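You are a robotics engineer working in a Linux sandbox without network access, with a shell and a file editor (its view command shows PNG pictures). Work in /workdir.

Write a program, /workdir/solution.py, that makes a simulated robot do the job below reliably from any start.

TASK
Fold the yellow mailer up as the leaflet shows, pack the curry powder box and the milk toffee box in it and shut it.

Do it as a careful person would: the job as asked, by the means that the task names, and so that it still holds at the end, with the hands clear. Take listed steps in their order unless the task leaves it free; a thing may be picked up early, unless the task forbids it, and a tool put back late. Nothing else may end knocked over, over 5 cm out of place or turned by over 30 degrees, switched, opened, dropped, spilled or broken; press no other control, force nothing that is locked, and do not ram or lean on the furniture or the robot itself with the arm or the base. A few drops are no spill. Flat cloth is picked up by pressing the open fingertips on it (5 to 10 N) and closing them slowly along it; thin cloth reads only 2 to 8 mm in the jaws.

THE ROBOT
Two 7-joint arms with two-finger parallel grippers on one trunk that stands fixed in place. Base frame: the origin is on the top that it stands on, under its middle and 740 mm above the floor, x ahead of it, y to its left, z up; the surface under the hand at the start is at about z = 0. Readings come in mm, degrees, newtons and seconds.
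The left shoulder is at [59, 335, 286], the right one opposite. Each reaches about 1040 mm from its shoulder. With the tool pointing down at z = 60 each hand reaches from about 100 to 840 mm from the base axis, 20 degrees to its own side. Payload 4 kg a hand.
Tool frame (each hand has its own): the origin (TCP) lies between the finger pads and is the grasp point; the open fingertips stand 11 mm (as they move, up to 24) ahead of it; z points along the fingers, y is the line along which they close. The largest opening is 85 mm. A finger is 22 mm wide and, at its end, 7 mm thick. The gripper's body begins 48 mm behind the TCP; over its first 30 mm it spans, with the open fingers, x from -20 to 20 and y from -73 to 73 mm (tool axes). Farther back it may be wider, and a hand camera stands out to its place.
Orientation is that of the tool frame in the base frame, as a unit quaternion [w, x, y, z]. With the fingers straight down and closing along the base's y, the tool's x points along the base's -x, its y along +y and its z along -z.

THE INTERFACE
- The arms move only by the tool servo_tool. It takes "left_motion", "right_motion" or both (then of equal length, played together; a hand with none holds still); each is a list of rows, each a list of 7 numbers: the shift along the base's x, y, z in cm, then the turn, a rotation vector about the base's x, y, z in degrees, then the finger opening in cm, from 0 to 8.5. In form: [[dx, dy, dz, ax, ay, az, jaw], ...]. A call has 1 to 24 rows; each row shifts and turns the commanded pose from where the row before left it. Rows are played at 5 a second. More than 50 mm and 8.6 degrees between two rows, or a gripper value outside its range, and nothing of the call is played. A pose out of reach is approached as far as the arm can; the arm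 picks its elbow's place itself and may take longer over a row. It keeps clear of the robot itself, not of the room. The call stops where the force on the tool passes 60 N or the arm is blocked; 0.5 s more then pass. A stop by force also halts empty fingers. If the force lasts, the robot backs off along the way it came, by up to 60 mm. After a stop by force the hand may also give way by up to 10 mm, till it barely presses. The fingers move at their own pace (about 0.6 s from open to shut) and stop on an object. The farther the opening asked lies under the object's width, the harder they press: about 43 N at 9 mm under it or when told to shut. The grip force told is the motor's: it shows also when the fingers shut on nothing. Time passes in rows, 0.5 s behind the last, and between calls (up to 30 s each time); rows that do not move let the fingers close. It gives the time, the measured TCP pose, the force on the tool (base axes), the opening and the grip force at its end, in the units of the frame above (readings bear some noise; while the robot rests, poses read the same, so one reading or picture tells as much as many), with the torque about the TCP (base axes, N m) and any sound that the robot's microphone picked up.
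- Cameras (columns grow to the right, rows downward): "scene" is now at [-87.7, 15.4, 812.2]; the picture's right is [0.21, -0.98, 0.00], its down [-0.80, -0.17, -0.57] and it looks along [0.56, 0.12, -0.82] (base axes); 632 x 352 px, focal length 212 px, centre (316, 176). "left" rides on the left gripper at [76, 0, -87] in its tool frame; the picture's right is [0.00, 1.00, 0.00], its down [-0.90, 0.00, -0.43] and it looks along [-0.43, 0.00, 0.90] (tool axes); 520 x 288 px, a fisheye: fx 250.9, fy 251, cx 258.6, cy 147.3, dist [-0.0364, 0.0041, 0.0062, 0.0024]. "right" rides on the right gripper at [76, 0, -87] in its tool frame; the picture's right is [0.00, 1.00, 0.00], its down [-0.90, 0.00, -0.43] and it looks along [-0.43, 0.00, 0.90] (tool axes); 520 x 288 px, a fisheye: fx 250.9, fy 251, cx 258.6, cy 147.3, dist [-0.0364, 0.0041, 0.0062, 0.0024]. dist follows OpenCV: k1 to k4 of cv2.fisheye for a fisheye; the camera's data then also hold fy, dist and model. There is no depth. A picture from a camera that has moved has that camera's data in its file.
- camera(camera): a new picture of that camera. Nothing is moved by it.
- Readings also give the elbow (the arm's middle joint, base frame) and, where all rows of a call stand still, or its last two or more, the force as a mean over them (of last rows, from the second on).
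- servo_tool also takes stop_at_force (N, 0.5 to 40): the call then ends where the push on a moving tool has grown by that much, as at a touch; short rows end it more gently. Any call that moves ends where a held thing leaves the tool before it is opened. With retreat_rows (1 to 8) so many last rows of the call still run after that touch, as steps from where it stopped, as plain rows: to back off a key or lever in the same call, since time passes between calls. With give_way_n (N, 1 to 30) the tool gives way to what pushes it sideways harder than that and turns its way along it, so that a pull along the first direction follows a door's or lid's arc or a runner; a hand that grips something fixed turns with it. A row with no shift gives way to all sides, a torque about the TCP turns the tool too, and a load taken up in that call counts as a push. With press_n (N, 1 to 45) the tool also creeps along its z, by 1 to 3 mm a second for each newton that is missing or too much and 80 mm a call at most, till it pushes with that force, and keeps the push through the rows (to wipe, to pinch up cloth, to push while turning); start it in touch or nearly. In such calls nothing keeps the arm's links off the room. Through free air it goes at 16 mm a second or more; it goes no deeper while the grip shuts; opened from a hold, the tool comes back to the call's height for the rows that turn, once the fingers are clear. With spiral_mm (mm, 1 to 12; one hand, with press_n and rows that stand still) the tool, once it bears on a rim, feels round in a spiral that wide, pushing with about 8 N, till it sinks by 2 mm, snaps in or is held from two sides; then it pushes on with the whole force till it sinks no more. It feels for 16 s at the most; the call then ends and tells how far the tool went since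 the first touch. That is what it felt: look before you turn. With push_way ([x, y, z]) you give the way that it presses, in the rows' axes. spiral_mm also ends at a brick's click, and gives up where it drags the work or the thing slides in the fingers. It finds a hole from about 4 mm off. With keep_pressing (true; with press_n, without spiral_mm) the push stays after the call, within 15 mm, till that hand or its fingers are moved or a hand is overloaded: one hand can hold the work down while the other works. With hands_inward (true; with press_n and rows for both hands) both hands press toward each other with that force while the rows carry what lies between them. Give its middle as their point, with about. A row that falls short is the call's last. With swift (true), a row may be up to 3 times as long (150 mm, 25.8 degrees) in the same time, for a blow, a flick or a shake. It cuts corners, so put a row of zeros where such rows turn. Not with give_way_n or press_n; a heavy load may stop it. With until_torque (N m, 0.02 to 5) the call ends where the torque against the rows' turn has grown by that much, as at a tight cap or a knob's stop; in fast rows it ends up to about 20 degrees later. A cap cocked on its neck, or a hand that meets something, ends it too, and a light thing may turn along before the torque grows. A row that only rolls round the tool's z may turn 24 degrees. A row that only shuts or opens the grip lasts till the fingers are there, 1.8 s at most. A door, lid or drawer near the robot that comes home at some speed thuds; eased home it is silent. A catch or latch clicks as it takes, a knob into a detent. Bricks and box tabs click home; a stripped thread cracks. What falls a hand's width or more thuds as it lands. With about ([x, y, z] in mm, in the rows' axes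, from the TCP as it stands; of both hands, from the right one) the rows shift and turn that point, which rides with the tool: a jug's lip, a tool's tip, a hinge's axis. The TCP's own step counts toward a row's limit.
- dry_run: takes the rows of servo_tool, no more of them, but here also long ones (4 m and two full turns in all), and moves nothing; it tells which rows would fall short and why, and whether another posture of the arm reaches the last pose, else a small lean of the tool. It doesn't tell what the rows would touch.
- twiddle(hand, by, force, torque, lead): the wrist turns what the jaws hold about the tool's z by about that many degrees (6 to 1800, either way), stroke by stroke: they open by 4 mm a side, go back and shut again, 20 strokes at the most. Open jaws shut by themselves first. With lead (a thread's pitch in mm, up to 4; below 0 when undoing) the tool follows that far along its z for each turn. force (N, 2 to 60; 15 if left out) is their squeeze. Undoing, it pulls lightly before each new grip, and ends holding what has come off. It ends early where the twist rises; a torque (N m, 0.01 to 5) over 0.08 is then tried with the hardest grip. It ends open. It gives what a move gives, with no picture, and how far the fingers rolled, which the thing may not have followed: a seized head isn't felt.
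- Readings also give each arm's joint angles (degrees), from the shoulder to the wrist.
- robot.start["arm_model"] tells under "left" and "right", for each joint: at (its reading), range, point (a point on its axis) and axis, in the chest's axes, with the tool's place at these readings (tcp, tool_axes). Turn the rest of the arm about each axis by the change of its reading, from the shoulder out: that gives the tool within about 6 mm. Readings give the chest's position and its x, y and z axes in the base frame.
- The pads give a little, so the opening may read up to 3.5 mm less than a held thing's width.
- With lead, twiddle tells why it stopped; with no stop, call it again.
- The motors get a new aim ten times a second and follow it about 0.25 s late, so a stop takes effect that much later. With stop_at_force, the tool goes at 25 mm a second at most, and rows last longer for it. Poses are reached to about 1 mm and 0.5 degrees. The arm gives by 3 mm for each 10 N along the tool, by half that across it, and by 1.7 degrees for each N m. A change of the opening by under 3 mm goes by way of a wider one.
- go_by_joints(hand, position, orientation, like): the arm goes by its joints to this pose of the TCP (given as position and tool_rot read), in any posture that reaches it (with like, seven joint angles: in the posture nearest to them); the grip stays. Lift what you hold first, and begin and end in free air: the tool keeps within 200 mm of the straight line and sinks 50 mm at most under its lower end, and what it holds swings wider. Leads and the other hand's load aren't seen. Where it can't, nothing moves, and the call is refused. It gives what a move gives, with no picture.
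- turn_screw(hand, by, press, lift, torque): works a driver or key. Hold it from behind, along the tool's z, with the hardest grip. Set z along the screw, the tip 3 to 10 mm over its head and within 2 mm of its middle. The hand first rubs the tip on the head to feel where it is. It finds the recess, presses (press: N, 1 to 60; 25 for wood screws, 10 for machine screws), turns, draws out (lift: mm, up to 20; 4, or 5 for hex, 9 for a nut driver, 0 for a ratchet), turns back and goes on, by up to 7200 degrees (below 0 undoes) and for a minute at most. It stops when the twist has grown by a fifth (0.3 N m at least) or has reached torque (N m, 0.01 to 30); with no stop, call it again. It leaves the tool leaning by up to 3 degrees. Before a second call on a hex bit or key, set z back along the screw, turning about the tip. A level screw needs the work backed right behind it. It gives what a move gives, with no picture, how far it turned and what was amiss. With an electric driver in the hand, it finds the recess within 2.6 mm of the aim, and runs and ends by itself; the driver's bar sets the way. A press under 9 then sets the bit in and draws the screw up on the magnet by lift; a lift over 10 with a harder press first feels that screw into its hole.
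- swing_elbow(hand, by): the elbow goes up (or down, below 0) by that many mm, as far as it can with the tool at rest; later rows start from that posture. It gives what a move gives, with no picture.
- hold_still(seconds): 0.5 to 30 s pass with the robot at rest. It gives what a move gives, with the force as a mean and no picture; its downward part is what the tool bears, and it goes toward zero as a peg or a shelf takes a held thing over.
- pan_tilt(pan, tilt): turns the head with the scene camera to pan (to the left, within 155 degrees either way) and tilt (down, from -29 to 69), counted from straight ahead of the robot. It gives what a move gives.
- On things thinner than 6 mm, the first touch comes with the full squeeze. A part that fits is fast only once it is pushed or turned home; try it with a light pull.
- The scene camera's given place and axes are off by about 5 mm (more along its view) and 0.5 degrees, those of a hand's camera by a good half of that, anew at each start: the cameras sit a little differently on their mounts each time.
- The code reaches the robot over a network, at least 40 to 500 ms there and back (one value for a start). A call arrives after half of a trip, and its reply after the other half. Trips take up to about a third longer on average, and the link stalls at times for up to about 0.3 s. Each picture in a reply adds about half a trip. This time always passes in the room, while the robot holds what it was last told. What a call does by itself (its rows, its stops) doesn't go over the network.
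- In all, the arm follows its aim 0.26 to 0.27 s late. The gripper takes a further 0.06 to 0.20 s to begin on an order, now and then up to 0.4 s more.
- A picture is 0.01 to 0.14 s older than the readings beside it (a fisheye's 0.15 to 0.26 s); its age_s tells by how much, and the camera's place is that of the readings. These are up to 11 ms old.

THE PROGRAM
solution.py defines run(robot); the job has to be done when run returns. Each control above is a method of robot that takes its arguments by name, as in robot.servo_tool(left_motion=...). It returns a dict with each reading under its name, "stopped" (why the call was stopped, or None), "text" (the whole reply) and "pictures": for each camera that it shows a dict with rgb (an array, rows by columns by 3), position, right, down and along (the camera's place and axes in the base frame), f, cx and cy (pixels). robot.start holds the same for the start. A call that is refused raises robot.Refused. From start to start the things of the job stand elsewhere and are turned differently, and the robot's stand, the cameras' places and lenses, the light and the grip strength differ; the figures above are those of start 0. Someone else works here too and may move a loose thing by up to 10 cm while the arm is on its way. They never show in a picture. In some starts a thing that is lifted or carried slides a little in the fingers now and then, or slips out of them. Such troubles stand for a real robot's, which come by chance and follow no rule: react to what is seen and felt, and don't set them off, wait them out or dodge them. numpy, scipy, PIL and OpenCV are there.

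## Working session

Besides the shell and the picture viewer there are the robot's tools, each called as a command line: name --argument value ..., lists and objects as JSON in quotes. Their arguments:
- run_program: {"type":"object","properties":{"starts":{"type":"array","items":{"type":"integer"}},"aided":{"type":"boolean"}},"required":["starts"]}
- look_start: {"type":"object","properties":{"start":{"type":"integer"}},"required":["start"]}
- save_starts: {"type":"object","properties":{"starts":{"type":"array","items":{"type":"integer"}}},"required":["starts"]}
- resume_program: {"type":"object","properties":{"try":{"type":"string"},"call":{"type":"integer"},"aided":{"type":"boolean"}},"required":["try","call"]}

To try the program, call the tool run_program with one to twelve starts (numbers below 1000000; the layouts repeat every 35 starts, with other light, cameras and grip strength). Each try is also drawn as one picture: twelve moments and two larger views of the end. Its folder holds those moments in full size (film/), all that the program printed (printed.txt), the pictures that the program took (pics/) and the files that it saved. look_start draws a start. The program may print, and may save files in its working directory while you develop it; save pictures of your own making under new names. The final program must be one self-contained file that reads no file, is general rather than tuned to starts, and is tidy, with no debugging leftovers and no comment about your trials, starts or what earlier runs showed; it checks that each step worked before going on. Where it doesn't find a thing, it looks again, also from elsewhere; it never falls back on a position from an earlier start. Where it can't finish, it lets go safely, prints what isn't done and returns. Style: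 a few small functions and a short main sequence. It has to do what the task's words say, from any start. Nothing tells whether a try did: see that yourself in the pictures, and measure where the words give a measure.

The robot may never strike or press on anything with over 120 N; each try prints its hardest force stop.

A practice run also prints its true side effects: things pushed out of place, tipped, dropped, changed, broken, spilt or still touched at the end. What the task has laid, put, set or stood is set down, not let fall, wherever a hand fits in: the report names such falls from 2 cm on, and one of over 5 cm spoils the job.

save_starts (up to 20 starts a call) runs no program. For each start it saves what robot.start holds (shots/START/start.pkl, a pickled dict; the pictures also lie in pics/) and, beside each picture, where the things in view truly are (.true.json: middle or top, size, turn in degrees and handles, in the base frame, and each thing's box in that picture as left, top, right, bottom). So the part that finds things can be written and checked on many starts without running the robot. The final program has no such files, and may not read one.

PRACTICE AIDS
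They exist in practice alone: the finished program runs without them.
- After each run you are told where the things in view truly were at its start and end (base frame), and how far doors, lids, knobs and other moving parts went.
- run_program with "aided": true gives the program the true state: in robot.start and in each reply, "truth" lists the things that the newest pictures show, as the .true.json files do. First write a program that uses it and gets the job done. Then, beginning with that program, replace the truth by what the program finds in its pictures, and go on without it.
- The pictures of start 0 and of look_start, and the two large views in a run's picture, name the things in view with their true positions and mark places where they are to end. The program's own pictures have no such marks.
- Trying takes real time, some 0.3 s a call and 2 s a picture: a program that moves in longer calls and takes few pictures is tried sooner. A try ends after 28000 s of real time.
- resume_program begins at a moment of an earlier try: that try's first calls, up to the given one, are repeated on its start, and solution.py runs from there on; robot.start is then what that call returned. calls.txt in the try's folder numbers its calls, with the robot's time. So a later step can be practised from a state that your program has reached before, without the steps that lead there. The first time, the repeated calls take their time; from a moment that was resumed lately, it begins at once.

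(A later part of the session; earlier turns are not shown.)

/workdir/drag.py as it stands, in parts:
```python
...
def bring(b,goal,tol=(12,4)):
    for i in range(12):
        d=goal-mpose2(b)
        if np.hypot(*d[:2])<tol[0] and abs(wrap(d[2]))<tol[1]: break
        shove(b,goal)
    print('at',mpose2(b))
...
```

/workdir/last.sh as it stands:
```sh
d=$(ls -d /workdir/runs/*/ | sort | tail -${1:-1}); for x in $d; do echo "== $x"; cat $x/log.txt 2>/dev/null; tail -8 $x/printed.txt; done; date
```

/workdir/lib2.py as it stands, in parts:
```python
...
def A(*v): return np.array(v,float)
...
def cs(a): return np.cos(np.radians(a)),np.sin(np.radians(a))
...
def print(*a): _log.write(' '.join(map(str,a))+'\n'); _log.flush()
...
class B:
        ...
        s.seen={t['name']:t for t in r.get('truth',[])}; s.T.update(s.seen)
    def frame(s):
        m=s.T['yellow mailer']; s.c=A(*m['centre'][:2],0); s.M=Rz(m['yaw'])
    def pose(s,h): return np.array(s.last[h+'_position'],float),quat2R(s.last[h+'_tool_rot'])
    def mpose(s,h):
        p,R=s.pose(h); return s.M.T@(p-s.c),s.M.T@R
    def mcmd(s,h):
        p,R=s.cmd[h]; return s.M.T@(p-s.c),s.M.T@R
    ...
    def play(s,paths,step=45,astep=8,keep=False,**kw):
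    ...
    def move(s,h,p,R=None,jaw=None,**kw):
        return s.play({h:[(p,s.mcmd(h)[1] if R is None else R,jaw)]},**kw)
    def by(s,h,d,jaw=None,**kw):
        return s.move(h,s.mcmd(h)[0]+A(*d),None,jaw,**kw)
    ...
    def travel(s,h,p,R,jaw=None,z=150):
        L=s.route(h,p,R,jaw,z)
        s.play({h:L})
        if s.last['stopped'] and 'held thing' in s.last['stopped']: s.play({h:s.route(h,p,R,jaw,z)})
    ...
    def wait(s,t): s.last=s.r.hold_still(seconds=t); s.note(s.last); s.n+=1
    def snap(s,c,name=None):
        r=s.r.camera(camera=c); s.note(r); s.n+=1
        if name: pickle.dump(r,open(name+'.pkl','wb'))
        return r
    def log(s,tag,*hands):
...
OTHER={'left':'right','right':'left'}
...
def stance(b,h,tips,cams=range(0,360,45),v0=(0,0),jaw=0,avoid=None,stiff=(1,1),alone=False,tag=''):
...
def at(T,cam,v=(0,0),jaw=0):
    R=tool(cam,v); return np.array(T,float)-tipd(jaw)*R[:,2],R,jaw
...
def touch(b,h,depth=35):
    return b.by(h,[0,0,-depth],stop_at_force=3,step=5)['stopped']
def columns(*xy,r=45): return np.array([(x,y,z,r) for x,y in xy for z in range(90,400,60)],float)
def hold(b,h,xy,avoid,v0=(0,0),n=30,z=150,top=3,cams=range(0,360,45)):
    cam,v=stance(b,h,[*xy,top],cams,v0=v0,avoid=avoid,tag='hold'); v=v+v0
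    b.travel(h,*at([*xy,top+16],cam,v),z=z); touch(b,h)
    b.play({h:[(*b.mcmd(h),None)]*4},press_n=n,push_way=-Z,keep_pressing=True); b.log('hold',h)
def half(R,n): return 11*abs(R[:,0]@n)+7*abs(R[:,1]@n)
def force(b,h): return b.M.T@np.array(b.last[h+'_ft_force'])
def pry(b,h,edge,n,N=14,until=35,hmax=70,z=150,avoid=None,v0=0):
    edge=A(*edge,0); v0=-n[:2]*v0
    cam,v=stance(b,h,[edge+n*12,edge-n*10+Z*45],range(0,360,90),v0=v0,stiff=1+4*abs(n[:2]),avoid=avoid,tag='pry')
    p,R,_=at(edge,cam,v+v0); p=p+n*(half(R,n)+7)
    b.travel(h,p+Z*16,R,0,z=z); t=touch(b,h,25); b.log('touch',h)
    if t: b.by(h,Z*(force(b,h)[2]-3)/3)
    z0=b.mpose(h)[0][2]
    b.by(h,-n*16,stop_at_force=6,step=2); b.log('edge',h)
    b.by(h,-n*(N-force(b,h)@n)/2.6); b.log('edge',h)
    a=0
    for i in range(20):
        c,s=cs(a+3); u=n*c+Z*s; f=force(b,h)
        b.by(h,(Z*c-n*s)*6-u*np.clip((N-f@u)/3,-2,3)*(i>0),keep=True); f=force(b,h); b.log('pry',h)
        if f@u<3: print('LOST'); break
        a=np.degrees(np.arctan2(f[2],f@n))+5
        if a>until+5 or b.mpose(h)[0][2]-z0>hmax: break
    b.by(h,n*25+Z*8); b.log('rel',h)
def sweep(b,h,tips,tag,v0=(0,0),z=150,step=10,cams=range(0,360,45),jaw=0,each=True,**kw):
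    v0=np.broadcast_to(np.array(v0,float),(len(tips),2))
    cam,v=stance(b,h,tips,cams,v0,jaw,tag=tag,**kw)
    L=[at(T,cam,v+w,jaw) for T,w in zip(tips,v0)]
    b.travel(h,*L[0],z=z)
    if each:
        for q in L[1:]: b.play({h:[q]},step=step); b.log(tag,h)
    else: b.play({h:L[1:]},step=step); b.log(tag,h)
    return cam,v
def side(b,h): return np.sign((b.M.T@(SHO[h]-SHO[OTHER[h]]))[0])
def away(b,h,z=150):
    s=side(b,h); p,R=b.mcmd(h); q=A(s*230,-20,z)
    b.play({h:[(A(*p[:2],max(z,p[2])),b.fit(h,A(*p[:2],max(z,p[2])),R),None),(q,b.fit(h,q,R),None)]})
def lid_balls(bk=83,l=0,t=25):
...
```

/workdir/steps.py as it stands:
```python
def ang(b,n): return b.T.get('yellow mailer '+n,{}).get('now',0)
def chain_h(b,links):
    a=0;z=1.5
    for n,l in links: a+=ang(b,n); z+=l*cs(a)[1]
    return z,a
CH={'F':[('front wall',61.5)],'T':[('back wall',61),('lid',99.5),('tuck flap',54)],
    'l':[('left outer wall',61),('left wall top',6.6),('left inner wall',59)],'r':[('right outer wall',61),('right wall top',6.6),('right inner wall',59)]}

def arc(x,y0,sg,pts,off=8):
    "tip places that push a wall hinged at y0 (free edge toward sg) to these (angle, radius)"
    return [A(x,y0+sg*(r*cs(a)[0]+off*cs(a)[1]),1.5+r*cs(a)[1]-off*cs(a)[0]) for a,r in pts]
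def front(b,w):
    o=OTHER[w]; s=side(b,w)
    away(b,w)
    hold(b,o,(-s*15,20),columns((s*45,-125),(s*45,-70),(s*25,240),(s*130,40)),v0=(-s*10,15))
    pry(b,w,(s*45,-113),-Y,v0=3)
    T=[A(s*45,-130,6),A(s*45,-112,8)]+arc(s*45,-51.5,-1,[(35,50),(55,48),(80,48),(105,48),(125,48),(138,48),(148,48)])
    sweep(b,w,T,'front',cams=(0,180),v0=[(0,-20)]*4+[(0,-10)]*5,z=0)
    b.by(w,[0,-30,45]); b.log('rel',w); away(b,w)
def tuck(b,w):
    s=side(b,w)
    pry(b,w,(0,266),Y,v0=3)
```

```bash
cd /workdir; ./last.sh | cut -c1-150 | head -70
```

```text
== /workdir/runs/024_start12/
  1   61.8 STATION    |  | m[0. 0. 2.] yaw-109
   stance hold right cam 45 lean [5. 0.] bad 0 {'other': 229, 'mast': 151, 'own': 603, 'table': 49, 'avoid': 88}
  5   72.3 hold       R[17.5 26.5 28.6] f[ 8.4  0.7 24. ] j0.1 g26 |  | m[-3.5  0.9  2. ] yaw-109
   stance pry left cam 0 lean [-5.  0.] bad 0 {'other': 83, 'mast': 270, 'own': 114, 'table': 49}
  8   81.5 touch      L[ -47.9 -125.    24.9] f[0.7 0.5 0.4] j0.0 g29 |  | m[-4.4  0.6  2. ] yaw-109
 10   84.6 edge       L[ -48.2 -113.5   26.7] f[ 0.8 -1.6  4.7] j0.0 g29 |  | m[-4.8  1.5  2. ] yaw-109
 11   85.6 edge       L[ -48.3 -111.5   27.2] f[-0.  -5.2 10.7] j0.0 g29 |  | m[-4.8  1.5  2. ] yaw-109
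 12   86.5 pry        L[ -48.5 -108.4   29.6] f[ 0.2 -0.2  0.9] j0.0 g29 |  | m[-4.8  1.5  2. ] yaw-109
LOST
 13   87.4 rel        L[ -48.2 -132.6   38.8] f[0.  0.9 0.1] j0.0 g29 |  | m[-4.8  1.5  2. ] yaw-109
   stance front left cam 180 lean [-10.   5.] bad 0 {'other': 50, 'mast': 273, 'own': 151, 'table': 51}
 16   95.1 front      L[ -49.8 -117.8   28.4] f[-0.1  0.1 -0.8] j0.0 g30 |  | m[-4.8  1.5  2. ] yaw-109
 17   96.5 front      L[ -48.7 -103.1   43.5] f[ 0.4 -0.7  0.1] j0.0 g29 |  | m[-4.8  1.5  2. ] yaw-109
 18   97.6 front      L[-49.7 -92.   56.4] f[ 0.2  0.3 -0.3] j0.0 g29 |  | m[-5.7  1.2  2. ] yaw-109
 19   98.9 front      L[-49.7 -70.   68.7] f[-0.2 -0.4  0.2] j0.0 g29 |  | m[-5.7  1.2  2. ] yaw-109
 20  100.2 front      L[-50.7 -48.3  70.5] f[0.1 0.  0.1] j0.0 g29 |  | m[-5.7  1.2  2. ] yaw-109
 21  101.4 front      L[-49.  -32.6  66.4] f[-0.8 -0.3  0.1] j0.0 g28 |  | m[-5.7  1.2  2. ] yaw-109
 22  102.5 front      L[-48.5 -23.2  60.9] f[-0.  -0.2 -0.4] j0.0 g29 |  | m[-5.7  1.2  2. ] yaw-109
 23  103.4 front      L[-49.3 -16.5  54.5] f[-0.6 -0.4 -0.2] j0.0 g29 |  | m[-5.7  1.2  2. ] yaw-109
 24  104.7 rel        L[-50.9 -47.5 100.1] f[-0.5  0.3  0.2] j0.0 g29 |  | m[-5.7  1.2  2. ] yaw-109
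   stance pry left cam 0 lean [0. 0.] bad 0 {'other': 54, 'mast': 261, 'own': 408, 'table': 49}
 28  118.6 touch      L[ -0.5 279.6  24.1] f[0.  0.9 0.1] j0.0 g29 |  | m[-5.7  1.2  2. ] yaw-109
 30  122.4 edge       L[  0.1 272.6  24. ] f[0.7 1.7 1.7] j0.0 g29 |  | m[-5.7  1.2  2. ] yaw-109
 31  123.3 edge       L[  0.3 271.9  24.1] f[-0.7  8.5  0.9] j0.0 g29 |  | m[-5.7  1.2  2. ] yaw-109
 32  124.2 pry        L[  0.  271.5  29.3] f[-0.8  9.1 -0.2] j0.0 g29 | B=1 Lid=1 | m[-5.7  1.2  2. ] yaw-109
 33  125.1 pry        L[ -0.1 270.6  36.4] f[-0.5 11.  -1.6] j0.0 g29 | Tk=1 B=1 Lid=3 | m[-6.6  0.9  2. ] yaw-109
 34  126.0 pry        L[ -0.3 269.8  42.9] f[-0.5  9.8  1.5] j0.0 g28 | Tk=3 B=1 Lid=4 | m[-6.6  0.9  2. ] yaw-109
 35  127.0 pry        L[ -0.3 267.8  48.7] f[-0.7 12.8  0.7] j0.0 g29 | Tk=5 B=1 Lid=6 | m[-7.3 -0.4  2. ] yaw-109
 36  127.9 pry        L[ -0.1 266.   55.2] f[-2.4 13.2  1.4] j0.0 g29 | Tk=6 B=1 Lid=8 | m[-7.3 -0.4  2. ] yaw-109
 37  128.8 pry        L[  0.  264.4  61. ] f[-1.4 11.7  1.6] j0.0 g29 | Tk=8 B=1 Lid=10 | m[-7.3 -0.4  2. ] yaw-109
 38  129.7 pry        L[  0.  262.6  66.8] f[-0.  13.2  3.1] j0.0 g28 | Tk=10 B=1 Lid=11 | m[-7.3 -0.4  2. ] yaw-109
 39  130.6 pry        L[ -0.1 260.5  72.3] f[-0.  13.9  2.9] j0.0 g29 | Tk=12 B=1 Lid=13 | m[-7.3 -0.4  2. ] yaw-109
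 40  131.5 pry        L[  0.  258.3  77.9] f[-0.8 13.8  3.2] j0.0 g29 | Tk=13 B=1 Lid=14 | m[-6.9 -1.3  2. ] yaw-109
 41  132.4 pry        L[ -0.2 256.1  83.4] f[-0.5 11.9  3.1] j0.0 g29 | Tk=14 B=1 Lid=16 | m[-6.9 -1.3  2. ] yaw-109
 42  133.3 pry        L[ -0.1 253.2  88.7] f[-0.8 12.7  4.4] j0.0 g29 | Tk=14 Lid=20 | m[-6.9 -1.3  2. ] yaw-109
 43  134.2 pry        L[ -0.2 250.4  94.2] f[-0.1 11.7  4.7] j0.0 g29 | Tk=14 Lid=22 | m[-6.9 -1.3  2. ] yaw-109
 44  135.9 rel        L[ -0.8 268.3  99.9] f[ 0.7 -0.4  0.4] j0.0 g29 | Tk=1 Lid=4 | m[-6.9 -1.3  2. ] yaw-109
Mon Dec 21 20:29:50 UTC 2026
```

```bash
cd /workdir; python3 - <<'E'
s=open('lib2.py').read()
s=s.replace("""    edge=A(*edge,0); v0=-n[:2]*v0
    cam,v=stance(b,h,[edge+n*12,edge-n*10+Z*45],range(0,360,90),v0=v0,stiff=1+4*abs(n[:2]),avoid=avoid,tag='pry')
    p,R,_=at(edge,cam,v+v0); p=p+n*(half(R,n)+7)
    b.travel(h,p+Z*16,R,0,z=z); t=touch(b,h,25); b.log('touch',h)
    if t: b.by(h,Z*(force(b,h)[2]-3)/3)
    z0=b.mpose(h)[0][2]
    b.by(h,-n*16,stop_at_force=6,step=2); b.log('edge',h)
    b.by(h,-n*(N-force(b,h)@n)/2.6); b.log('edge',h)
""","""    edge=A(*edge,0)
    cam,v=stance(b,h,[edge+n*12,edge-n*10+Z*45],cams,stiff=(100,100),avoid=avoid,tag='pry')
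    p,R,_=at(edge,cam); p=p+n*(half(R,n)+7)
    b.travel(h,p+Z*10,R,0,z=z); b.move(h,p-Z*1.5,step=4); b.log('touch',h)
    z0=b.mpose(h)[0][2]
    b.by(h,-n*8,step=3)
    for i in range(6):
        f=force(b,h)@n; b.log('edge',h)
        if f>N-2: break
        b.by(h,-n*min(4,(N-f)/2.4))
""").replace("avoid=None,v0=0):","avoid=None,cams=range(0,360,90)):")
s=s.replace("f=force(b,h); b.log('pry',h)\n        if f@u<3: print('LOST'); break","f=force(b,h)\n        if i%3==0: b.log('pry',h)\n        if f@u<3: print('LOST'); break")
s=s.replace("    b.by(h,n*25+Z*8); b.log('rel',h)","    b.log('pry',h); b.by(h,n*25+Z*8); b.log('rel',h)")
open('lib2.py','w').write(s)
s=open('steps.py').read()
s=s[:s.index('def front(')]
s+='''
def front(b,w):
    o=OTHER[w]; s=side(b,w)
    away(b,w)
    hold(b,o,(-s*5,20),columns((s*45,-125),(s*45,-70),(s*25,240),(s*130,40)),v0=(-s*10,15))
    pry(b,w,(s*45,-113),-Y,cams=(90,270))
    T=[A(s*45,-130,6),A(s*45,-112,8)]+arc(s*45,-51.5,-1,[(35,50),(55,48),(80,48),(105,48),(125,48),(138,48),(148,48)])
    sweep(b,w,T,'front',cams=(0,180),v0=[(0,-20)]*4+[(0,-10)]*5,z=0)
    b.by(w,[0,-30,45]); b.log('rel',w); away(b,w)
def tuck(b,w):
    s=side(b,w)
    pry(b,w,(0,266),Y,hmax=85,cams=(90,270))
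def back(b,w):
    o=OTHER[w]; s=side(b,w)
    hold(b,o,(-s*128,-10),np.r_[lid_balls(145,0,0),lid_balls(115,0,0),lid_balls(85,0,0)],v0=(-s*25,0),n=30)
    x=-s*20
    T=[A(x,285,8),A(x,262,8)]+arc(x,51.5,1,[(12,195),(25,185),(40,180),(60,170),(75,150),(85,90),(90,52),(110,50),(130,50),(140,50),(148,50)])
    sweep(b,w,T,'back',cams=(0,90,180),v0=[(0,25)]*10+[(0,10)]*3,z=0)
    b.by(w,[0,30,10]); b.by(w,[0,60,20]); b.log('rel',w)
'''
open('steps.py','w').write(s)
E
cat lib2.py drag.py steps.py > solution.py; cat >> solution.py <<'E'
def run(robot):
    b=B(robot); b.snap('scene'); bring(b,A(370,400,-120),(8,3)); b.snap('scene'); b.frame(); b.log('STATION')
    front(b,'left'); tuck(b,'left'); back(b,'left')
E
```

```text
(no output)
```

resume_program --try "021_start12" --call 34 --aided true

```text
start 12: the program ran to its end; ended at 168 s after 72 calls; force stops 0; side effects: parcel right side is still touched; picture: runs/025_start12/film.png
truly, at the start (base frame, mm): yellow mailer middle [466.0, 427.0, 2.0], turned -174.0 degrees; curry powder box middle [843.0, 416.0, 9.0], turned 21.0 degrees; yellow mailer inside top [466.0, 423.0, 3.0], turned -174.0 degrees; milk toffee box middle [213.0, 219.0, 9.0], turned -95.0 degrees; leaflet middle [530.0, 46.0, 133.0], turned 180.0 degrees; yellow mailer front wall middle [457.0, 509.0, 2.0], turned to 0.0 degrees (shut 90.0, open 0.0); yellow mailer right front ear middle [350.0, 496.0, 2.0], turned to -0.0 degrees (shut 90.0, open 0.0); yellow mailer right outer wall middle [348.0, 414.0, 2.0], turned to -0.0 degrees (shut 90.0, open 0.0); yellow mailer right wall top middle [314.0, 411.0, 2.0], turned to -0.0 degrees (shut 90.0, open 0.0); yellow mailer back wall middle [475.0, 346.0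, 2.0], turned to -0.0 degrees (shut 90.0, open 0.0); yellow mailer right back ear middle [368.0, 336.0, 2.0], turned to 0.0 degrees (shut 90.0, open 0.0); yellow mailer right inner wall middle [281.0, 407.0, 2.0], turned to -0.0 degrees (shut 90.0, open 0.0); yellow mailer left front ear middle [564.0, 519.0, 2.0], turned to -0.0 degrees (shut 90.0, open 0.0); yellow mailer left outer wall middle [584.0, 440.0, 2.0], turned to -0.0 degrees (shut 90.0, open 0.0); yellow mailer left back ear middle [581.0, 359.0, 2.0], turned to 0.0 degrees (shut 90.0, open 0.0); yellow mailer left wall top middle [618.0, 444.0, 2.0], turned to -0.0 degrees (shut 90.0, open 0.0)
truly, at the end (base frame, mm): yellow mailer middle [370.0, 414.0, 2.0], turned -120.0 degrees; curry powder box middle [843.0, 416.0, 9.0], turned 21.0 degrees; yellow mailer inside top [374.0, 412.0, 3.0], turned -120.0 degrees; milk toffee box middle [199.0, -60.0, 9.0], turned -95.0 degrees; yellow mailer right wall top middle [293.0, 283.0, 1.0], turned to 2.1 degrees (shut 90.0, open 0.0); yellow mailer lid middle [454.0, 366.0, 73.0], turned to 81.7 degrees (shut 90.0, open 0.0); yellow mailer right outer wall middle [310.0, 312.0, 1.0], turned to -0.2 degrees (shut 90.0, open 0.0); yellow mailer right inner wall middle [277.0, 254.0, 3.0], turned to 0.1 degrees (shut 90.0, open 0.0); yellow mailer right lid wing middle [404.0, 280.0, 73.0], turned to -0.7 degrees (shut 90.0, open 0.0); yellow mailer tuck flap middle [438.0, 375.0, 147.0], turned to 0.9 degrees (shut 90.0, open 0.0); yellow mailer back wall middle [439.0, 374.0, 13.0], turned to 21.5 degrees (shut 90.0, open 0.0); yellow mailer right back ear middle [384.0, 282.0, 12.0], turned to 0.3 degrees (shut 90.0, open 0.0); yellow mailer right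 front ear middle [247.0, 362.0, 2.0], turned to 0.7 degrees (shut 90.0, open 0.0); yellow mailer left lid wing middle [504.0, 451.0, 73.0], turned to -0.6 degrees (shut 90.0, open 0.0); yellow mailer left back ear middle [492.0, 468.0, 12.0], turned to 0.5 degrees (shut 90.0, open 0.0); yellow mailer front wall middle [300.0, 456.0, 2.0], turned to 0.2 degrees (shut 90.0, open 0.0)
truly, parts that move: yellow mailer front wall turns from 90 (shut) to 0 (open) degrees: 0 at the start, 0 to 0.3 on the way, 0.2 at the end; yellow mailer right front ear turns from 90 (shut) to 0 (open) degrees: -0 at the start, -0 to 0.7 on the way, 0.7 at the end; yellow mailer right outer wall turns from 90 (shut) to 0 (open) degrees: -0 at the start, -0.2 to 0.5 on the way, -0.2 at the end; yellow mailer right wall top turns from 90 (shut) to 0 (open) degrees: -0 at the start, -0.2 to 2.1 on the way, 2.1 at the end; yellow mailer back wall turns from 90 (shut) to 0 (open) degrees: -0 at the start, -0 to 54.1 on the way, 21.5 at the end; yellow mailer right back ear turns from 90 (shut) to 0 (open) degrees: 0 at the start, 0 to 0.3 on the way, 0.3 at the end; yellow mailer right inner wall turns from 90 (shut) to 0 (open) degrees: -0 at the start, -0 to 0.2 on the way, 0.1 at the end; yellow mailer left front ear turns from 90 (shut) to 0 (open) degrees: -0 at the start, -0.1 to 0.2 on the way, 0.2 at the end
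```

```bash
cd /workdir; ./last.sh | cut -c1-150 | head -80
```

```text
== /workdir/runs/025_start12/
stroke [ 349.  403. -109.] -> [ 370.  400. -120.] {'left': (array([293., 517.]), array([369., 527.])), 'right': (array([276., 238.]), array([260., 262
  6   70.0 stroke     L[366.2 526.3  26.8] f[-6.  -2.1 13.9] j0.0 g26 R[265.3 262.2  26.4] f[ 4.6 -1.8 12.3] j0.1 g26 |  | m[374. 403.   2.] yaw-121
at [ 373.  402. -121.]
  8   71.0 STATION    |  | m[0. 0. 2.] yaw-121
   stance hold right cam 45 lean [5. 0.] bad 0 {'other': 215, 'mast': 152, 'own': 601, 'table': 49, 'avoid': 82}
 12   81.9 hold       R[ 9.8 23.5 28.5] f[ 9.2  1.2 24. ] j0.1 g26 |  | m[-3.1 -0.7  2. ] yaw-121
   stance pry left cam 90 lean [0. 0.] bad 0 {'other': 51, 'mast': 269, 'own': 175, 'table': 49}
 14   88.7 touch      L[ -46.9 -126.9   23.7] f[ 2.2  1.1 21.1] j0.0 g30 |  | m[-4.5 -0.3  2. ] yaw-121
 15   90.1 edge       L[ -47.2 -125.4   23.9] f[  1.3 -11.7  21.6] j0.0 g28 |  | m[-4.5 -0.3  2. ] yaw-121
 16   91.0 edge       L[ -47.1 -124.3   23.8] f[  0.4 -12.8  25.3] j0.0 g29 |  | m[-4.5 -0.3  2. ] yaw-121
 17   91.9 pry        L[ -47.2 -123.7   24. ] f[ -2.3 -11.4   8.1] j0.0 g25 |  | m[-4.5 -0.3  2. ] yaw-121
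 17   91.9 pry        L[ -47.2 -123.7   24. ] f[ -2.3 -11.4   8.1] j0.0 g25 |  | m[-4.5 -0.3  2. ] yaw-121
 18   92.8 rel        L[ -47.1 -144.    28.5] f[ 0.1 -0.3  0.5] j0.0 g29 |  | m[-4.5 -0.3  2. ] yaw-121
   stance front left cam 180 lean [0. 0.] bad 0 {'other': 30, 'mast': 270, 'own': 163, 'table': 50}
 20   99.2 front      L[ -47.3 -118.2   26. ] f[ 0.2 -3.2  7.2] j0.0 g29 |  | m[-4.5 -0.3  2. ] yaw-121
 21  100.5 front      L[ -47.8 -102.1   38.6] f[-0.4 -0.6  1.1] j0.0 g29 |  | m[-4.5 -0.3  2. ] yaw-121
 22  101.6 front      L[-46.5 -90.1  52.9] f[-0.1 -0.5  0.5] j0.0 g29 |  | m[-4.5 -0.3  2. ] yaw-121
 23  103.1 front      L[-49.  -68.7  63.7] f[ 0.  -0.4 -0.7] j0.0 g29 |  | m[-4.5 -0.3  2. ] yaw-121
 24  104.4 front      L[-49.  -46.7  67.3] f[-0.1 -0.6  0.2] j0.0 g29 |  | m[-4.5 -0.3  2. ] yaw-121
 25  105.5 front      L[-48.8 -31.4  61.6] f[-0.3 -0.3  0.2] j0.0 g29 |  | m[-5.3 -0.9  2. ] yaw-121
 26  106.7 front      L[-48.8 -21.4  56.2] f[-1.1 -0.2 -0.1] j0.0 g29 |  | m[-5.3 -0.9  2. ] yaw-121
 27  107.6 front      L[-49.2 -14.5  51. ] f[ 0.2  0.4 -0.2] j0.0 g29 |  | m[-5.3 -0.9  2. ] yaw-121
 28  108.8 rel        L[-49.2 -44.9  96. ] f[ 0.2  0.3 -0.4] j0.0 g28 |  | m[-5.3 -0.9  2. ] yaw-121
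   stance pry left cam 90 lean [0. 0.] bad 0 {'other': 52, 'mast': 256, 'own': 442, 'table': 49}
 31  118.1 touch      L[ -2.4 288.6  23.7] f[ 1.8 -1.5 11. ] j0.0 g29 |  | m[-5.3 -0.9  2. ] yaw-121
 32  119.4 edge       L[ -2.4 285.1  24. ] f[0.4 4.7 9.9] j0.0 g29 |  | m[-5.3 -0.9  2. ] yaw-121
 33  120.3 edge       L[ -2.4 281.2  24. ] f[0.1 4.7 8.9] j0.0 g29 |  | m[-5.3 -0.9  2. ] yaw-121
 34  121.2 edge       L[ -2.4 277.8  24. ] f[-0.3  4.8  8.6] j0.0 g29 |  | m[-5.3 -0.9  2. ] yaw-121
 35  122.2 edge       L[ -2.3 276.5  24.2] f[-0.8 10.6  7.5] j0.0 g26 |  | m[-5.3 -0.9  2. ] yaw-121
 36  123.1 edge       L[ -2.4 276.4  24.3] f[-2.  11.5  5.9] j0.0 g26 |  | m[-5.3 -0.9  2. ] yaw-121
 37  124.0 edge       L[ -2.3 275.9  24.3] f[-2.  12.9  6. ] j0.0 g26 |  | m[-6.2 -1.4  2. ] yaw-121
 38  125.0 pry        L[ -1.5 272.1  24.4] f[-0.7 12.  -0.4] j0.0 g26 | lo=1 | m[-7.2 -5.5  2. ] yaw-122
 41  127.7 pry        L[ -1.5 270.4  43.2] f[-1.  13.1  0.6] j0.0 g26 | Tk=1 B=2 Lid=4 lo=1 | m[-7.2 -5.5  2. ] yaw-122
 44  130.5 pry        L[ -1.7 266.3  62.5] f[-0.3 13.6  2.5] j0.0 g26 | Tk=6 B=2 Lid=10 lo=1 | m[-7.5 -6.9  2. ] yaw-122
 47  133.2 pry        L[ -2.3 259.9  79.9] f[-0.8 12.9  3.7] j0.0 g26 | Tk=12 B=2 Lid=15 lo=1 | m[-7.5 -6.9  2. ] yaw-122
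 50  136.0 pry        L[ -2.4 251.5  96.6] f[-0.1 12.2  4.3] j0.0 g26 | Tk=12 Lid=24 lo=1 | m[-7.5 -6.9  2. ] yaw-122
 53  138.7 pry        L[ -2.5 241.5 112.3] f[-0.9 12.   6.5] j0.0 g26 | Tk=13 Lid=31 lo=1 | m[-7.5 -6.9  2. ] yaw-122
 53  138.7 pry        L[ -2.5 241.5 112.3] f[-0.9 12.   6.5] j0.0 g26 | Tk=13 Lid=31 lo=1 | m[-7.5 -6.9  2. ] yaw-122
 54  139.6 rel        L[ -2.3 258.1 113.6] f[1.4 0.5 0.5] j0.0 g29 | Tk=1 lo=1 Lid=8 | m[-7.5 -6.9  2. ] yaw-122
   stance hold right cam 45 lean [5. 5.] bad 0 {'other': 127, 'mast': 107, 'own': 404, 'table': 43, 'avoid': 29}
 57  145.7 hold       R[143.1  -6.4  27.6] f[12.2  1.7 28.3] j0.1 g26 | rt=2 Tk=1 Lid=8 | m[-7.7 -4.6  2. ] yaw-122
   stance back left cam 90 lean [0. 0.] bad 0 {'other': 45, 'mast': 253, 'own': 234, 'table': 53}
 59  149.0 back       L[ 20.7 266.4  26.3] f[-0.3  5.4  7.4] j0.0 g28 | rt=2 Tk=1 Lid=12 | m[-8.1 -6.   2. ] yaw-121
 60  150.5 back       L[ 20.  248.3  50.4] f[-3.8 10.1  3.9] j0.0 g26 | rt=2 Tk=6 Lid=24 | m[-8.4 -7.4  2. ] yaw-121
 61  152.2 back       L[ 20.2 224.7  87.6] f[-2.   4.1  3. ] j0.0 g26 | rt=2 Tk=8 Lid=37 B=2 | m[-8.4 -7.4  2. ] yaw-121
 62  154.0 back       L[ 20.1 193.7 124.2] f[ 1.5  0.8 -0.3] j0.0 g25 | rt=2 Tk=6 Lid=42 B=12 | m[-8.4 -7.4  2. ] yaw-121
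 63  156.1 back       L[ 21.2 142.7 158.7] f[-0.   1.4 -0.3] j0.0 g26 | rt=2 Tk=1 Lid=55 rfe=1 B=24 | m[-9.3 -7.9  3. ] yaw-120 tilt1
 64  157.8 back       L[ 21.2  97.9 157.3] f[ 0.3  1.6 -0.1] j0.0 g26 | rt=2 Tk=1 Lid=77 rfe=1 B=24 | m[-8.7 -8.8  2. ] yaw-120
 65  160.0 back       L[ 19.8  65.5 103.1] f[-0.1 -0.3  1.3] j0.0 g26 | rt=2 Tk=1 Lid=119 rfe=1 B=11 | m[-8.7 -8.8  2. ] yaw-120
 66  161.2 back       L[20.8 70.  75.9] f[-0.4 -0.3  1.8] j0.0 g26 | rt=2 Lid=130 Tk=1 B=10 rfe=1 | m[-8.7 -8.8  2. ] yaw-120
 67  162.4 back       L[20.8 53.5 73.3] f[-1.1  2.   2.2] j0.0 g26 | rt=2 Lid=135 B=19 Tk=1 rfe=1 | m[-8.7 -8.8  2. ] yaw-120
 68  163.7 back       L[21.2 33.1 70.4] f[0.7 4.3 5.9] j0.0 g26 | rt=2 Lid=138 B=33 Tk=1 rw=-2 rfe=1 lw=-5 | m[-8.7 -8.8  2. ] yaw-120
 69  164.6 back       L[21.1 25.6 67.5] f[ 1.1  3.2 10.6] j0.0 g26 | rt=2 Lid=139 B=42 rw=-4 Tk=1 rfe=1 lw=-8 | m[-8.7 -8.8  2. ] yaw-120
 70  165.5 back       L[21.5 18.2 62.8] f[ 0.3 -1.9 15.2] j0.0 g26 | rt=2 Lid=141 B=54 rw=-6 Tk=1 rfe=1 lw=-11 | m[-8.7 -8.8  2. ] yaw-120
 72  167.6 rel        L[ 19.9 108.7  86.1] f[ 0.6 -0.4 -0.4] j0.0 g28 | rt=2 Lid=82 rw=-1 Tk=1 B=22 rfe=1 lw=-1 | m[-8.7 -8.8  2. ] yaw-120
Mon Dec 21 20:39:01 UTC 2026
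```

```bash
cd /workdir; python3 - <<'E'
s=open('lib2.py').read()
i=s.index('def pry(');j=s.index('def sweep(')
s=s[:i]+'''def pry(b,h,edge,n,N=12,hmax=70,z=150,avoid=None,cams=range(0,360,90)):
    edge=A(*edge,0)
    cam,v=stance(b,h,[edge+n*12,edge-n*10+Z*45],cams,stiff=(100,100),avoid=avoid,tag='pry')
    p,R,_=at(edge,cam); p=p+n*(half(R,n)+7)
    b.travel(h,p+Z*8,R,0,z=z); touch(b,h,14); b.by(h,Z*np.clip((force(b,h)[2]-4)/4,-1.2,2)); b.log('touch',h)
    z0=b.mpose(h)[0][2]
    b.by(h,-n*6,step=3)
    for i in range(8):
        f=force(b,h)@n-0.4*force(b,h)[2]
        if f>N-2: break
        b.by(h,-n*min(3.5,(N-f)/2.4))
    b.log('edge',h); a=0
    for i in range(24):
        c,s=cs(a); u=n*c+Z*s; f=force(b,h); up=b.mpose(h)[0][2]-z0
        if up>hmax: break
        if f@u<3: print('LOST'); break
        b.by(h,(Z*c-n*s)*6-u*np.clip((N-f@u)/3,-2,3)*(i>0)); f=force(b,h)
        if i%4==0: b.log('pry',h)
        a=np.degrees(np.arctan2(f[2],f@n))+8 if up>2 else 6
    b.log('pry',h); b.by(h,n*25+Z*8); b.log('rel',h)
'''+s[j:]
s=s.replace("n=30,z=150,top=3","n=38,z=150,top=3").replace("b.play({h:[(*b.mcmd(h),None)]*4},press_n=n","b.play({h:[(*b.mcmd(h),None)]*6},press_n=n")
s=s.replace("""    def frame(s):
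""","""    def frame(s):
        if 'yellow mailer' not in s.seen: s.snap('scene')
""")
open('lib2.py','w').write(s)
s=open('steps.py').read()
s=s[:s.index('def front(')]
s+='''
def front(b,w):
    o=OTHER[w]; s=side(b,w)
    away(b,w)
    hold(b,o,(-s*5,20),columns((s*45,-125),(s*45,-70),(s*25,240),(s*130,40)),v0=(-s*10,15)); b.frame()
    pry(b,w,(s*45,-113),-Y,hmax=42,cams=(90,270)); b.frame()
    T=[A(s*45,-130,6),A(s*45,-112,8)]+arc(s*45,-51.5,-1,[(35,50),(55,48),(80,48),(105,48),(125,48),(138,48),(148,48)])
    sweep(b,w,T,'front',cams=(0,180),v0=[(0,-20)]*4+[(0,-10)]*5,z=0)
    b.by(w,[0,-30,45]); b.log('rel',w); away(b,w)
def tuck(b,w):
    s=side(b,w); b.frame()
    pry(b,w,(0,266),Y,hmax=85,cams=(90,270))
def back(b,w):
    o=OTHER[w]; s=side(b,w)
    hold(b,o,(-s*122,-10),np.r_[lid_balls(145,0,0),lid_balls(115,0,0),lid_balls(85,0,0)],v0=(-s*25,0),n=30); b.frame()
    x=-s*10
    T=[A(x,y,z) for y,z in [(285,8),(266,8),(250,28),(225,65),(190,105),(150,120),(135,70),(122,14),(105,14)]]+arc(x,51.5,1,[(45,48),(65,48),(90,48),(110,48),(130,48),(140,48),(148,48)])
    sweep(b,w,T,'back',cams=(90,),v0=[(0,25)]*12+[(0,10)]*4,z=0)
    b.by(w,[0,30,10]); b.by(w,[0,60,20]); b.log('rel',w)
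'''
open('steps.py','w').write(s)
E
cat lib2.py drag.py steps.py > solution.py; cat >> solution.py <<'E'
def run(robot):
    b=B(robot); b.frame(); b.log('STATION')
    front(b,'left'); tuck(b,'left'); back(b,'left')
E
```

```text
(no output)
```

resume_program --try "025_start12" --call 42 --aided true

```text
start 12: the program ran to its end; ended at 173 s after 69 calls; force stops 1, the hardest at 60 N; side effects: none; picture: runs/026_start12/film.png
truly, at the start (base frame, mm): yellow mailer middle [466.0, 427.0, 2.0], turned -174.0 degrees; curry powder box middle [843.0, 416.0, 9.0], turned 21.0 degrees; yellow mailer inside top [466.0, 423.0, 3.0], turned -174.0 degrees; milk toffee box middle [213.0, 219.0, 9.0], turned -95.0 degrees; leaflet middle [530.0, 46.0, 133.0], turned 180.0 degrees; yellow mailer front wall middle [457.0, 509.0, 2.0], turned to 0.0 degrees (shut 90.0, open 0.0); yellow mailer right front ear middle [350.0, 496.0, 2.0], turned to -0.0 degrees (shut 90.0, open 0.0); yellow mailer right outer wall middle [348.0, 414.0, 2.0], turned to -0.0 degrees (shut 90.0, open 0.0); yellow mailer right wall top middle [314.0, 411.0, 2.0], turned to -0.0 degrees (shut 90.0, open 0.0); yellow mailer back wall middle [475.0, 346.0, 2.0], turned to -0.0 degrees (shut 90.0, open 0.0); yellow mailer right back ear middle [368.0, 336.0, 2.0], turned to 0.0 degrees (shut 90.0, open 0.0); yellow mailer right inner wall middle [281.0, 407.0, 2.0], turned to -0.0 degrees (shut 90.0, open 0.0); yellow mailer left front ear middle [564.0, 519.0, 2.0], turned to -0.0 degrees (shut 90.0, open 0.0); yellow mailer left outer wall middle [584.0, 440.0, 2.0], turned to -0.0 degrees (shut 90.0, open 0.0); yellow mailer left back ear middle [581.0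, 359.0, 2.0], turned to 0.0 degrees (shut 90.0, open 0.0); yellow mailer left wall top middle [618.0, 444.0, 2.0], turned to -0.0 degrees (shut 90.0, open 0.0)
truly, at the end (base frame, mm): yellow mailer middle [181.0, 494.0, 2.0], turned -112.0 degrees; curry powder box middle [843.0, 416.0, 9.0], turned 21.0 degrees; yellow mailer inside top [184.0, 492.0, 3.0], turned -112.0 degrees; milk toffee box middle [199.0, -60.0, 9.0], turned -95.0 degrees; yellow mailer right lid wing middle [283.0, 346.0, 40.0], turned to 0.2 degrees (shut 90.0, open 0.0); yellow mailer right back ear middle [216.0, 364.0, 3.0], turned to -0.2 degrees (shut 90.0, open 0.0); yellow mailer tuck flap middle [372.0, 417.0, 91.0], turned to -0.2 degrees (shut 90.0, open 0.0); yellow mailer lid middle [319.0, 438.0, 40.0], turned to 38.6 degrees (shut 90.0, open 0.0); yellow mailer back wall middle [257.0, 463.0, 4.0], turned to 3.9 degrees (shut 90.0, open 0.0); yellow mailer right outer wall middle [137.0, 383.0, 2.0], turned to 0.0 degrees (shut 90.0, open 0.0); yellow mailer right wall top middle [124.0, 352.0, 2.0], turned to 0.8 degrees (shut 90.0, open 0.0); yellow mailer right inner wall middle [112.0, 321.0, 2.0], turned to 0.3 degrees (shut 90.0, open 0.0); yellow mailer left lid wing middle [356.0, 531.0, 40.0], turned to 0.2 degrees (shut 90.0, open 0.0); yellow mailer left back ear middle [295.0, 564.0, 4.0], turned to 0.7 degrees (shut 90.0, open 0.0); yellow mailer right front ear middle [66.0, 423.0, 3.0], turned to 1.0 degrees (shut 90.0, open 0.0); yellow mailer front wall middle [105.0, 524.0, 2.0], turned to 1.4 degrees (shut 90.0, open 0.0)
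truly, parts that move: yellow mailer front wall turns from 90 (shut) to 0 (open) degrees: 0 at the start, 0 to 14.5 on the way, 1.4 at the end; yellow mailer right front ear turns from 90 (shut) to 0 (open) degrees: -0 at the start, -0 to 1.9 on the way, 1 at the end; yellow mailer right outer wall turns from 90 (shut) to 0 (open) degrees: -0 at the start, -0.5 to 2.1 on the way, 0 at the end; yellow mailer right wall top turns from 90 (shut) to 0 (open) degrees: -0 at the start, -0.3 to 1.4 on the way, 0.8 at the end; yellow mailer back wall turns from 90 (shut) to 0 (open) degrees: -0 at the start, -0.2 to 18 on the way, 3.9 at the end; yellow mailer right back ear turns from 90 (shut) to 0 (open) degrees: 0 at the start, -4.3 to 1.5 on the way, -0.2 at the end; yellow mailer right inner wall turns from 90 (shut) to 0 (open) degrees: -0 at the start, -0 to 0.3 on the way, 0.3 at the end; yellow mailer left front ear turns from 90 (shut) to 0 (open) degrees: -0 at the start, -0.1 to 0.1 on the way, 0 at the end
```

```bash
cd /workdir; ./last.sh | cut -c1-140 | head -80
```

```text
== /workdir/runs/026_start12/
  0   71.1 STATION    |  | m[0. 0. 2.] yaw-121
   stance hold right cam 45 lean [5. 0.] bad 0 {'other': 215, 'mast': 151, 'own': 601, 'table': 49, 'avoid': 82}
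  4   81.8 hold       R[ 6.  26.5 28.5] f[12.2  1.7 34.6] j0.1 g26 |  | m[-4.5 -0.3  2. ] yaw-121
   stance pry left cam 90 lean [0. 0.] bad 0 {'other': 54, 'mast': 270, 'own': 178, 'table': 49}
  7   89.7 touch      L[ -44.6 -129.    23.9] f[-0.1  1.3  1.2] j0.0 g29 |  | m[-1.4  0.3  2. ] yaw-121
 10   92.8 edge       L[ -43.4 -123.1   23.8] f[ -1.9 -13.4   6.5] j0.0 g26 |  | m[-1.4  0.3  2. ] yaw-121
 11   93.7 pry        L[ -43.9 -122.5   27.7] f[ -2.  -10.4   0.1] j0.0 g26 | F=4 | m[-1.4  0.3  2. ] yaw-121
LOST
 14   96.5 pry        L[ -44.6 -114.4   46.7] f[-0.4  0.5 -0.1] j0.0 g28 |  | m[-1.4  0.3  2. ] yaw-121
 15   97.4 rel        L[ -44.9 -140.2   54.7] f[0.8 0.1 0.3] j0.0 g29 |  | m[-1.4  0.3  2. ] yaw-121
   stance front left cam 180 lean [0. 0.] bad 0 {'other': 32, 'mast': 270, 'own': 170, 'table': 50}
 17  103.7 front      L[ -46.2 -123.1   30.5] f[-0.   1.4  0.2] j0.0 g29 |  | m[-1.4  0.3  2. ] yaw-121
 18  105.0 front      L[ -46.4 -106.6   46.5] f[-0.5  0.2 -0.6] j0.0 g29 |  | m[-1.4  0.3  2. ] yaw-121
 19  106.1 front      L[-46.2 -94.3  59.6] f[ 0.2 -0.1  0.4] j0.0 g29 |  | m[-1.4  0.3  2. ] yaw-121
 20  107.6 front      L[-45.8 -72.9  71.9] f[-0.1  1.3  0.1] j0.0 g29 |  | m[-1.4  0.3  2. ] yaw-121
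 21  108.9 front      L[-45.7 -51.9  74.3] f[-0.5 -0.2  0.1] j0.0 g29 |  | m[-1.4  0.3  2. ] yaw-121
 22  110.0 front      L[-45.7 -35.8  69.8] f[-0.6  0.4  0. ] j0.0 g29 |  | m[-1.4  0.3  2. ] yaw-121
 23  111.1 front      L[-45.4 -26.8  63.8] f[ 0.8 -0.4 -0.3] j0.0 g29 |  | m[-1.4  0.3  2. ] yaw-121
 24  112.0 front      L[-45.5 -21.6  57.9] f[-0.1  0.5 -0.4] j0.0 g29 |  | m[-1.4  0.3  2. ] yaw-121
 25  113.3 rel        L[-44.5 -51.4 103.2] f[-0.5  0.4  0. ] j0.0 g29 |  | m[-1.4  0.3  2. ] yaw-121
   stance pry left cam 90 lean [0. 0.] bad 0 {'other': 51, 'mast': 257, 'own': 444, 'table': 49}
 29  123.6 touch      L[ -1.9 283.9  23.8] f[0.7 0.9 3.3] j0.0 g29 |  | m[-0.9 -0.5  2. ] yaw-121
 32  126.5 edge       L[ -1.4 276.8  24.2] f[-1.1 10.3  0.1] j0.0 g26 |  | m[-0.9 -0.5  2. ] yaw-121
 33  127.4 pry        L[ -1.1 276.8  29.7] f[-1.6  9.7 -1.1] j0.0 g26 | B=1 Lid=1 | m[-0.9 -0.5  2. ] yaw-121
 37  131.1 pry        L[ -1.3 272.9  55.2] f[-1.3 12.6  1.4] j0.0 g25 | Tk=3 B=2 Lid=7 | m[-1.2 -1.9  2. ] yaw-121
 41  134.7 pry        L[ -2.  265.8  79.3] f[-0.2 12.8  2.6] j0.0 g26 | Tk=9 B=3 Lid=13 | m[-1.2 -1.9  2. ] yaw-121
 45  138.4 pry        L[ -2.4 255.  100.6] f[ 0.3 10.1  4.1] j0.0 g26 | Tk=11 B=1 Lid=25 | m[-2.1 -2.4  2. ] yaw-121
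 47  140.2 pry        L[ -2.2 248.2 110.3] f[-0.4 10.6  4.5] j0.0 g26 | Tk=11 Lid=30 | m[-2.1 -2.4  2. ] yaw-121
 48  141.1 rel        L[ -1.5 267.7 112.5] f[ 0.7 -1.6  0.6] j0.0 g29 | Tk=1 Lid=7 | m[-2.1 -2.4  2. ] yaw-121
   stance hold right cam 45 lean [10.  5.] bad 0 {'other': 137, 'mast': 104, 'own': 394, 'table': 41, 'avoid': 30}
 51  147.6 hold       R[134.3  -8.6  26.9] f[11.3  1.1 29.9] j0.1 g29 | rt=1 Tk=1 Lid=8 | m[-7.  -1.9  2. ] yaw-121
   stance back left cam 90 lean [0. 0.] bad 0 {'other': 61, 'mast': 256, 'own': 246, 'table': 53}
 53  150.8 back       L[ 10.3 275.6  28.2] f[-0.5  0.5  0.5] j0.0 g29 | rt=1 Tk=1 Lid=11 | m[0. 0. 2.] yaw-121
 54  152.2 back       L[ 10.3 259.5  49.6] f[-0.1  1.8  0.2] j0.0 g26 | rt=1 Tk=2 Lid=18 B=5 | m[-0.9 -0.5  2. ] yaw-121
 55  153.9 back       L[ 10.2 236.6  87.3] f[-1.8  4.7  1.7] j0.0 g26 | Tk=5 rt=1 Lid=30 B=7 | m[-0.9 -0.5  2. ] yaw-121
 56  155.8 back       L[ 10.8 199.8 124.7] f[-0.5  1.2 -0.8] j0.0 g26 | Tk=6 rt=1 Lid=43 B=12 | m[-0.9 -0.5  2. ] yaw-121
 57  157.5 back       L[ 10.9 159.9 140.3] f[ 0.6  1.1 -0.8] j0.0 g26 | Tk=1 rt=1 Lid=64 B=12 | m[-0.3 -1.4  2. ] yaw-121
 58  159.4 back       L[ 10.4 145.1  90.6] f[-0.3  1.7  1.1] j0.0 g26 | rt=1 Lid=72 Tk=1 B=6 | m[-0.3 -1.4  2. ] yaw-121
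 59  161.4 back       L[ 10.6 143.   52.8] f[ 1.5 14.4 32.9] j0.0 g26 | Lid=71 rt=1 Tk=15 rbe=1 | m[-1.5 -3.3  2. ] yaw-120
   >> stopped in row 3 (left hand): the force on the tool passed its limit at 60 N (the readings are from after the stop); the commanded pos
   STOP stopped in row 3 (left hand): the force on the tool passed its limit at 60 N (the readings are from 
 60  162.6 back       L[ 10.  137.4  45. ] f[-1.  -0.1  1. ] j0.0 g29 | Lid=70 rt=1 ro=1 B=2 Tk=1 rfe=1 rbe=1 lbe=1 | m[-1.  -9.9  2. ] yaw-
 61  164.1 back       L[  8.3 102.5  51.9] f[-1.8  3.   1.6] j0.0 g29 | Lid=70 ro=2 rt=1 rbe=2 B=3 Tk=-2 rfe=2 lbe=1 | m[  7.7 -42.    4. ] 
 62  165.2 back       L[ 9.2 89.6 62.2] f[-0.6  2.9 -1.5] j0.0 g29 | Lid=63 ro=2 rt=1 rbe=1 Tk=-4 B=11 rfe=2 lbe=1 | m[ 10.8 -53.    6. ] ya
 63  166.5 back       L[ 8.9 70.3 71. ] f[-0.9  4.6 -2.2] j0.0 g29 | Lid=60 ro=1 rt=1 rbe=1 Tk=-8 B=16 rfe=1 lbe=1 | m[ 13.9 -69.8   9. ] ya
 64  167.8 back       L[ 8.7 47.  72.6] f[-0.4  3.5 -1.7] j0.0 g28 | Lid=72 rbe=1 rt=1 Tk=-8 B=18 rfe=1 lbe=1 | m[ 15.7 -80.4   2. ] yaw-108
 65  168.9 back       L[ 8.7 32.2 68. ] f[-0.5  3.1  1.7] j0.0 g29 | Lid=79 rbe=-4 rt=1 B=10 Tk=-9 rfe=1 lbe=1 F=1 | m[ 16.  -96.5   3. ] ya
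 66  169.8 back       L[ 9.7 23.  62. ] f[-0.6  0.4  0.4] j0.0 g29 | Lid=54 rbe=-1 B=7 rt=1 lbe=1 rfe=1 | m[  29.3 -163.2    8. ] yaw-108 ti
 67  170.8 back       L[ 8.6 18.6 57.5] f[-0.3 -0.8 -0.2] j0.0 g29 | Lid=43 B=5 rt=1 lbe=1 rfe=1 | m[  35.5 -208.5    2. ] yaw-112
 69  172.8 rel        L[  8.6 109.9  88.3] f[ 0.4  0.1 -0.7] j0.0 g29 | Lid=39 B=4 rt=1 lbe=1 rfe=1 F=1 | m[  34.6 -209.     2. ] yaw-112
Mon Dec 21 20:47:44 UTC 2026
```

```bash
cd /workdir; tail -2 runs/025_start12/calls.txt; cat lib2.py drag.py steps.py > solution.py; cat >> solution.py <<'E'
def run(robot):
    b=B(robot); b.frame(); b.log('STATION'); w='left'; b.jaw={'left':0,'right':0}
    b.by(w,[0,40,130]); b.travel(w,*at([-10,40,190],270,(0,-10)),z=220)
    b.move(w,at([-10,40,110],270,(0,-10))[0]); b.log('front',w)
    for path in ([(110,125),(175,100)],[(110,110),(175,90),(205,55)],[(120,100),(175,80),(205,40),(210,18)],[(120,90),(175,70),(205,30),(210,6)]):
        b.play({w:[at([-10,y,z],270,(0,-10)) for y,z in path]},step=15); b.log('push',w)
        b.play({w:[at([-10,y,z],270,(0,-10)) for y,z in path[::-1]+[(50,110)]]},step=20); b.wait(1); b.log('rel',w)
E
```

```text
105 166.4 s servo_tool
106 167.6 s servo_tool
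```

resume_program --try "025_start12" --call 106 --aided true

```text
start 12: the program ran to its end; ended at 209 s after 16 calls; force stops 0; side effects: parcel right side is still touched; parcel right roll is still touched; picture: runs/027_start12/film.png
truly, at the start (base frame, mm): yellow mailer middle [466.0, 427.0, 2.0], turned -174.0 degrees; curry powder box middle [843.0, 416.0, 9.0], turned 21.0 degrees; yellow mailer inside top [466.0, 423.0, 3.0], turned -174.0 degrees; milk toffee box middle [213.0, 219.0, 9.0], turned -95.0 degrees; leaflet middle [530.0, 46.0, 133.0], turned 180.0 degrees; yellow mailer front wall middle [457.0, 509.0, 2.0], turned to 0.0 degrees (shut 90.0, open 0.0); yellow mailer right front ear middle [350.0, 496.0, 2.0], turned to -0.0 degrees (shut 90.0, open 0.0); yellow mailer right outer wall middle [348.0, 414.0, 2.0], turned to -0.0 degrees (shut 90.0, open 0.0); yellow mailer right wall top middle [314.0, 411.0, 2.0], turned to -0.0 degrees (shut 90.0, open 0.0); yellow mailer back wall middle [475.0, 346.0, 2.0], turned to -0.0 degrees (shut 90.0, open 0.0); yellow mailer right back ear middle [368.0, 336.0, 2.0], turned to 0.0 degrees (shut 90.0, open 0.0); yellow mailer right inner wall middle [281.0, 407.0, 2.0], turned to -0.0 degrees (shut 90.0, open 0.0); yellow mailer left front ear middle [564.0, 519.0, 2.0], turned to -0.0 degrees (shut 90.0, open 0.0); yellow mailer left outer wall middle [584.0, 440.0, 2.0], turned to -0.0 degrees (shut 90.0, open 0.0); yellow mailer left back ear middle [581.0, 359.0, 2.0], turned to 0.0 degrees (shut 90.0, open 0.0); yellow mailer left wall top middle [618.0, 444.0, 2.0], turned to -0.0 degrees (shut 90.0, open 0.0)
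truly, at the end (base frame, mm): yellow mailer middle [370.0, 416.0, 2.0], turned -120.0 degrees; curry powder box middle [843.0, 416.0, 9.0], turned 21.0 degrees; yellow mailer inside top [374.0, 414.0, 3.0], turned -120.0 degrees; milk toffee box middle [199.0, -60.0, 9.0], turned -95.0 degrees; yellow mailer right wall top middle [294.0, 284.0, 2.0], turned to 2.1 degrees (shut 90.0, open 0.0); yellow mailer right outer wall middle [311.0, 313.0, 1.0], turned to -0.1 degrees (shut 90.0, open 0.0); yellow mailer right inner wall middle [277.0, 255.0, 3.0], turned to 0.3 degrees (shut 90.0, open 0.0); yellow mailer right back ear middle [386.0, 283.0, 5.0], turned to 0.4 degrees (shut 90.0, open 0.0); yellow mailer right front ear middle [247.0, 363.0, 2.0], turned to 0.5 degrees (shut 90.0, open 0.0); yellow mailer back wall middle [441.0, 375.0, 5.0], turned to 6.7 degrees (shut 90.0, open 0.0); yellow mailer lid middle [505.0, 338.0, 33.0], turned to 22.1 degrees (shut 90.0, open 0.0); yellow mailer right lid wing middle [456.0, 252.0, 32.0], turned to -0.5 degrees (shut 90.0, open 0.0); yellow mailer left back ear middle [493.0, 469.0, 5.0], turned to 0.3 degrees (shut 90.0, open 0.0); yellow mailer front wall middle [299.0, 457.0, 2.0], turned to 0.1 degrees (shut 90.0, open 0.0); yellow mailer left lid wing middle [555.0, 424.0, 32.0], turned to -0.6 degrees (shut 90.0, open 0.0); yellow mailer left outer wall middle [430.0, 519.0, 2.0], turned to 0.0 degrees (shut 90.0, open 0.0)
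truly, parts that move: yellow mailer front wall turns from 90 (shut) to 0 (open) degrees: 0 at the start, 0 to 0.2 on the way, 0.1 at the end; yellow mailer right front ear turns from 90 (shut) to 0 (open) degrees: -0 at the start, -0 to 0.5 on the way, 0.5 at the end; yellow mailer right outer wall turns from 90 (shut) to 0 (open) degrees: -0 at the start, -0.1 to 0.5 on the way, -0.1 at the end; yellow mailer right wall top turns from 90 (shut) to 0 (open) degrees: -0 at the start, -0.2 to 2.1 on the way, 2.1 at the end; yellow mailer back wall turns from 90 (shut) to 0 (open) degrees: -0 at the start, -0.1 to 52.6 on the way, 6.7 at the end; yellow mailer right back ear turns from 90 (shut) to 0 (open) degrees: 0 at the start, 0 to 0.4 on the way, 0.4 at the end; yellow mailer right inner wall turns from 90 (shut) to 0 (open) degrees: -0 at the start, -0 to 0.3 on the way, 0.3 at the end; yellow mailer left front ear turns from 90 (shut) to 0 (open) degrees: -0 at the start, -0 to 0.1 on the way, 0.1 at the end
```

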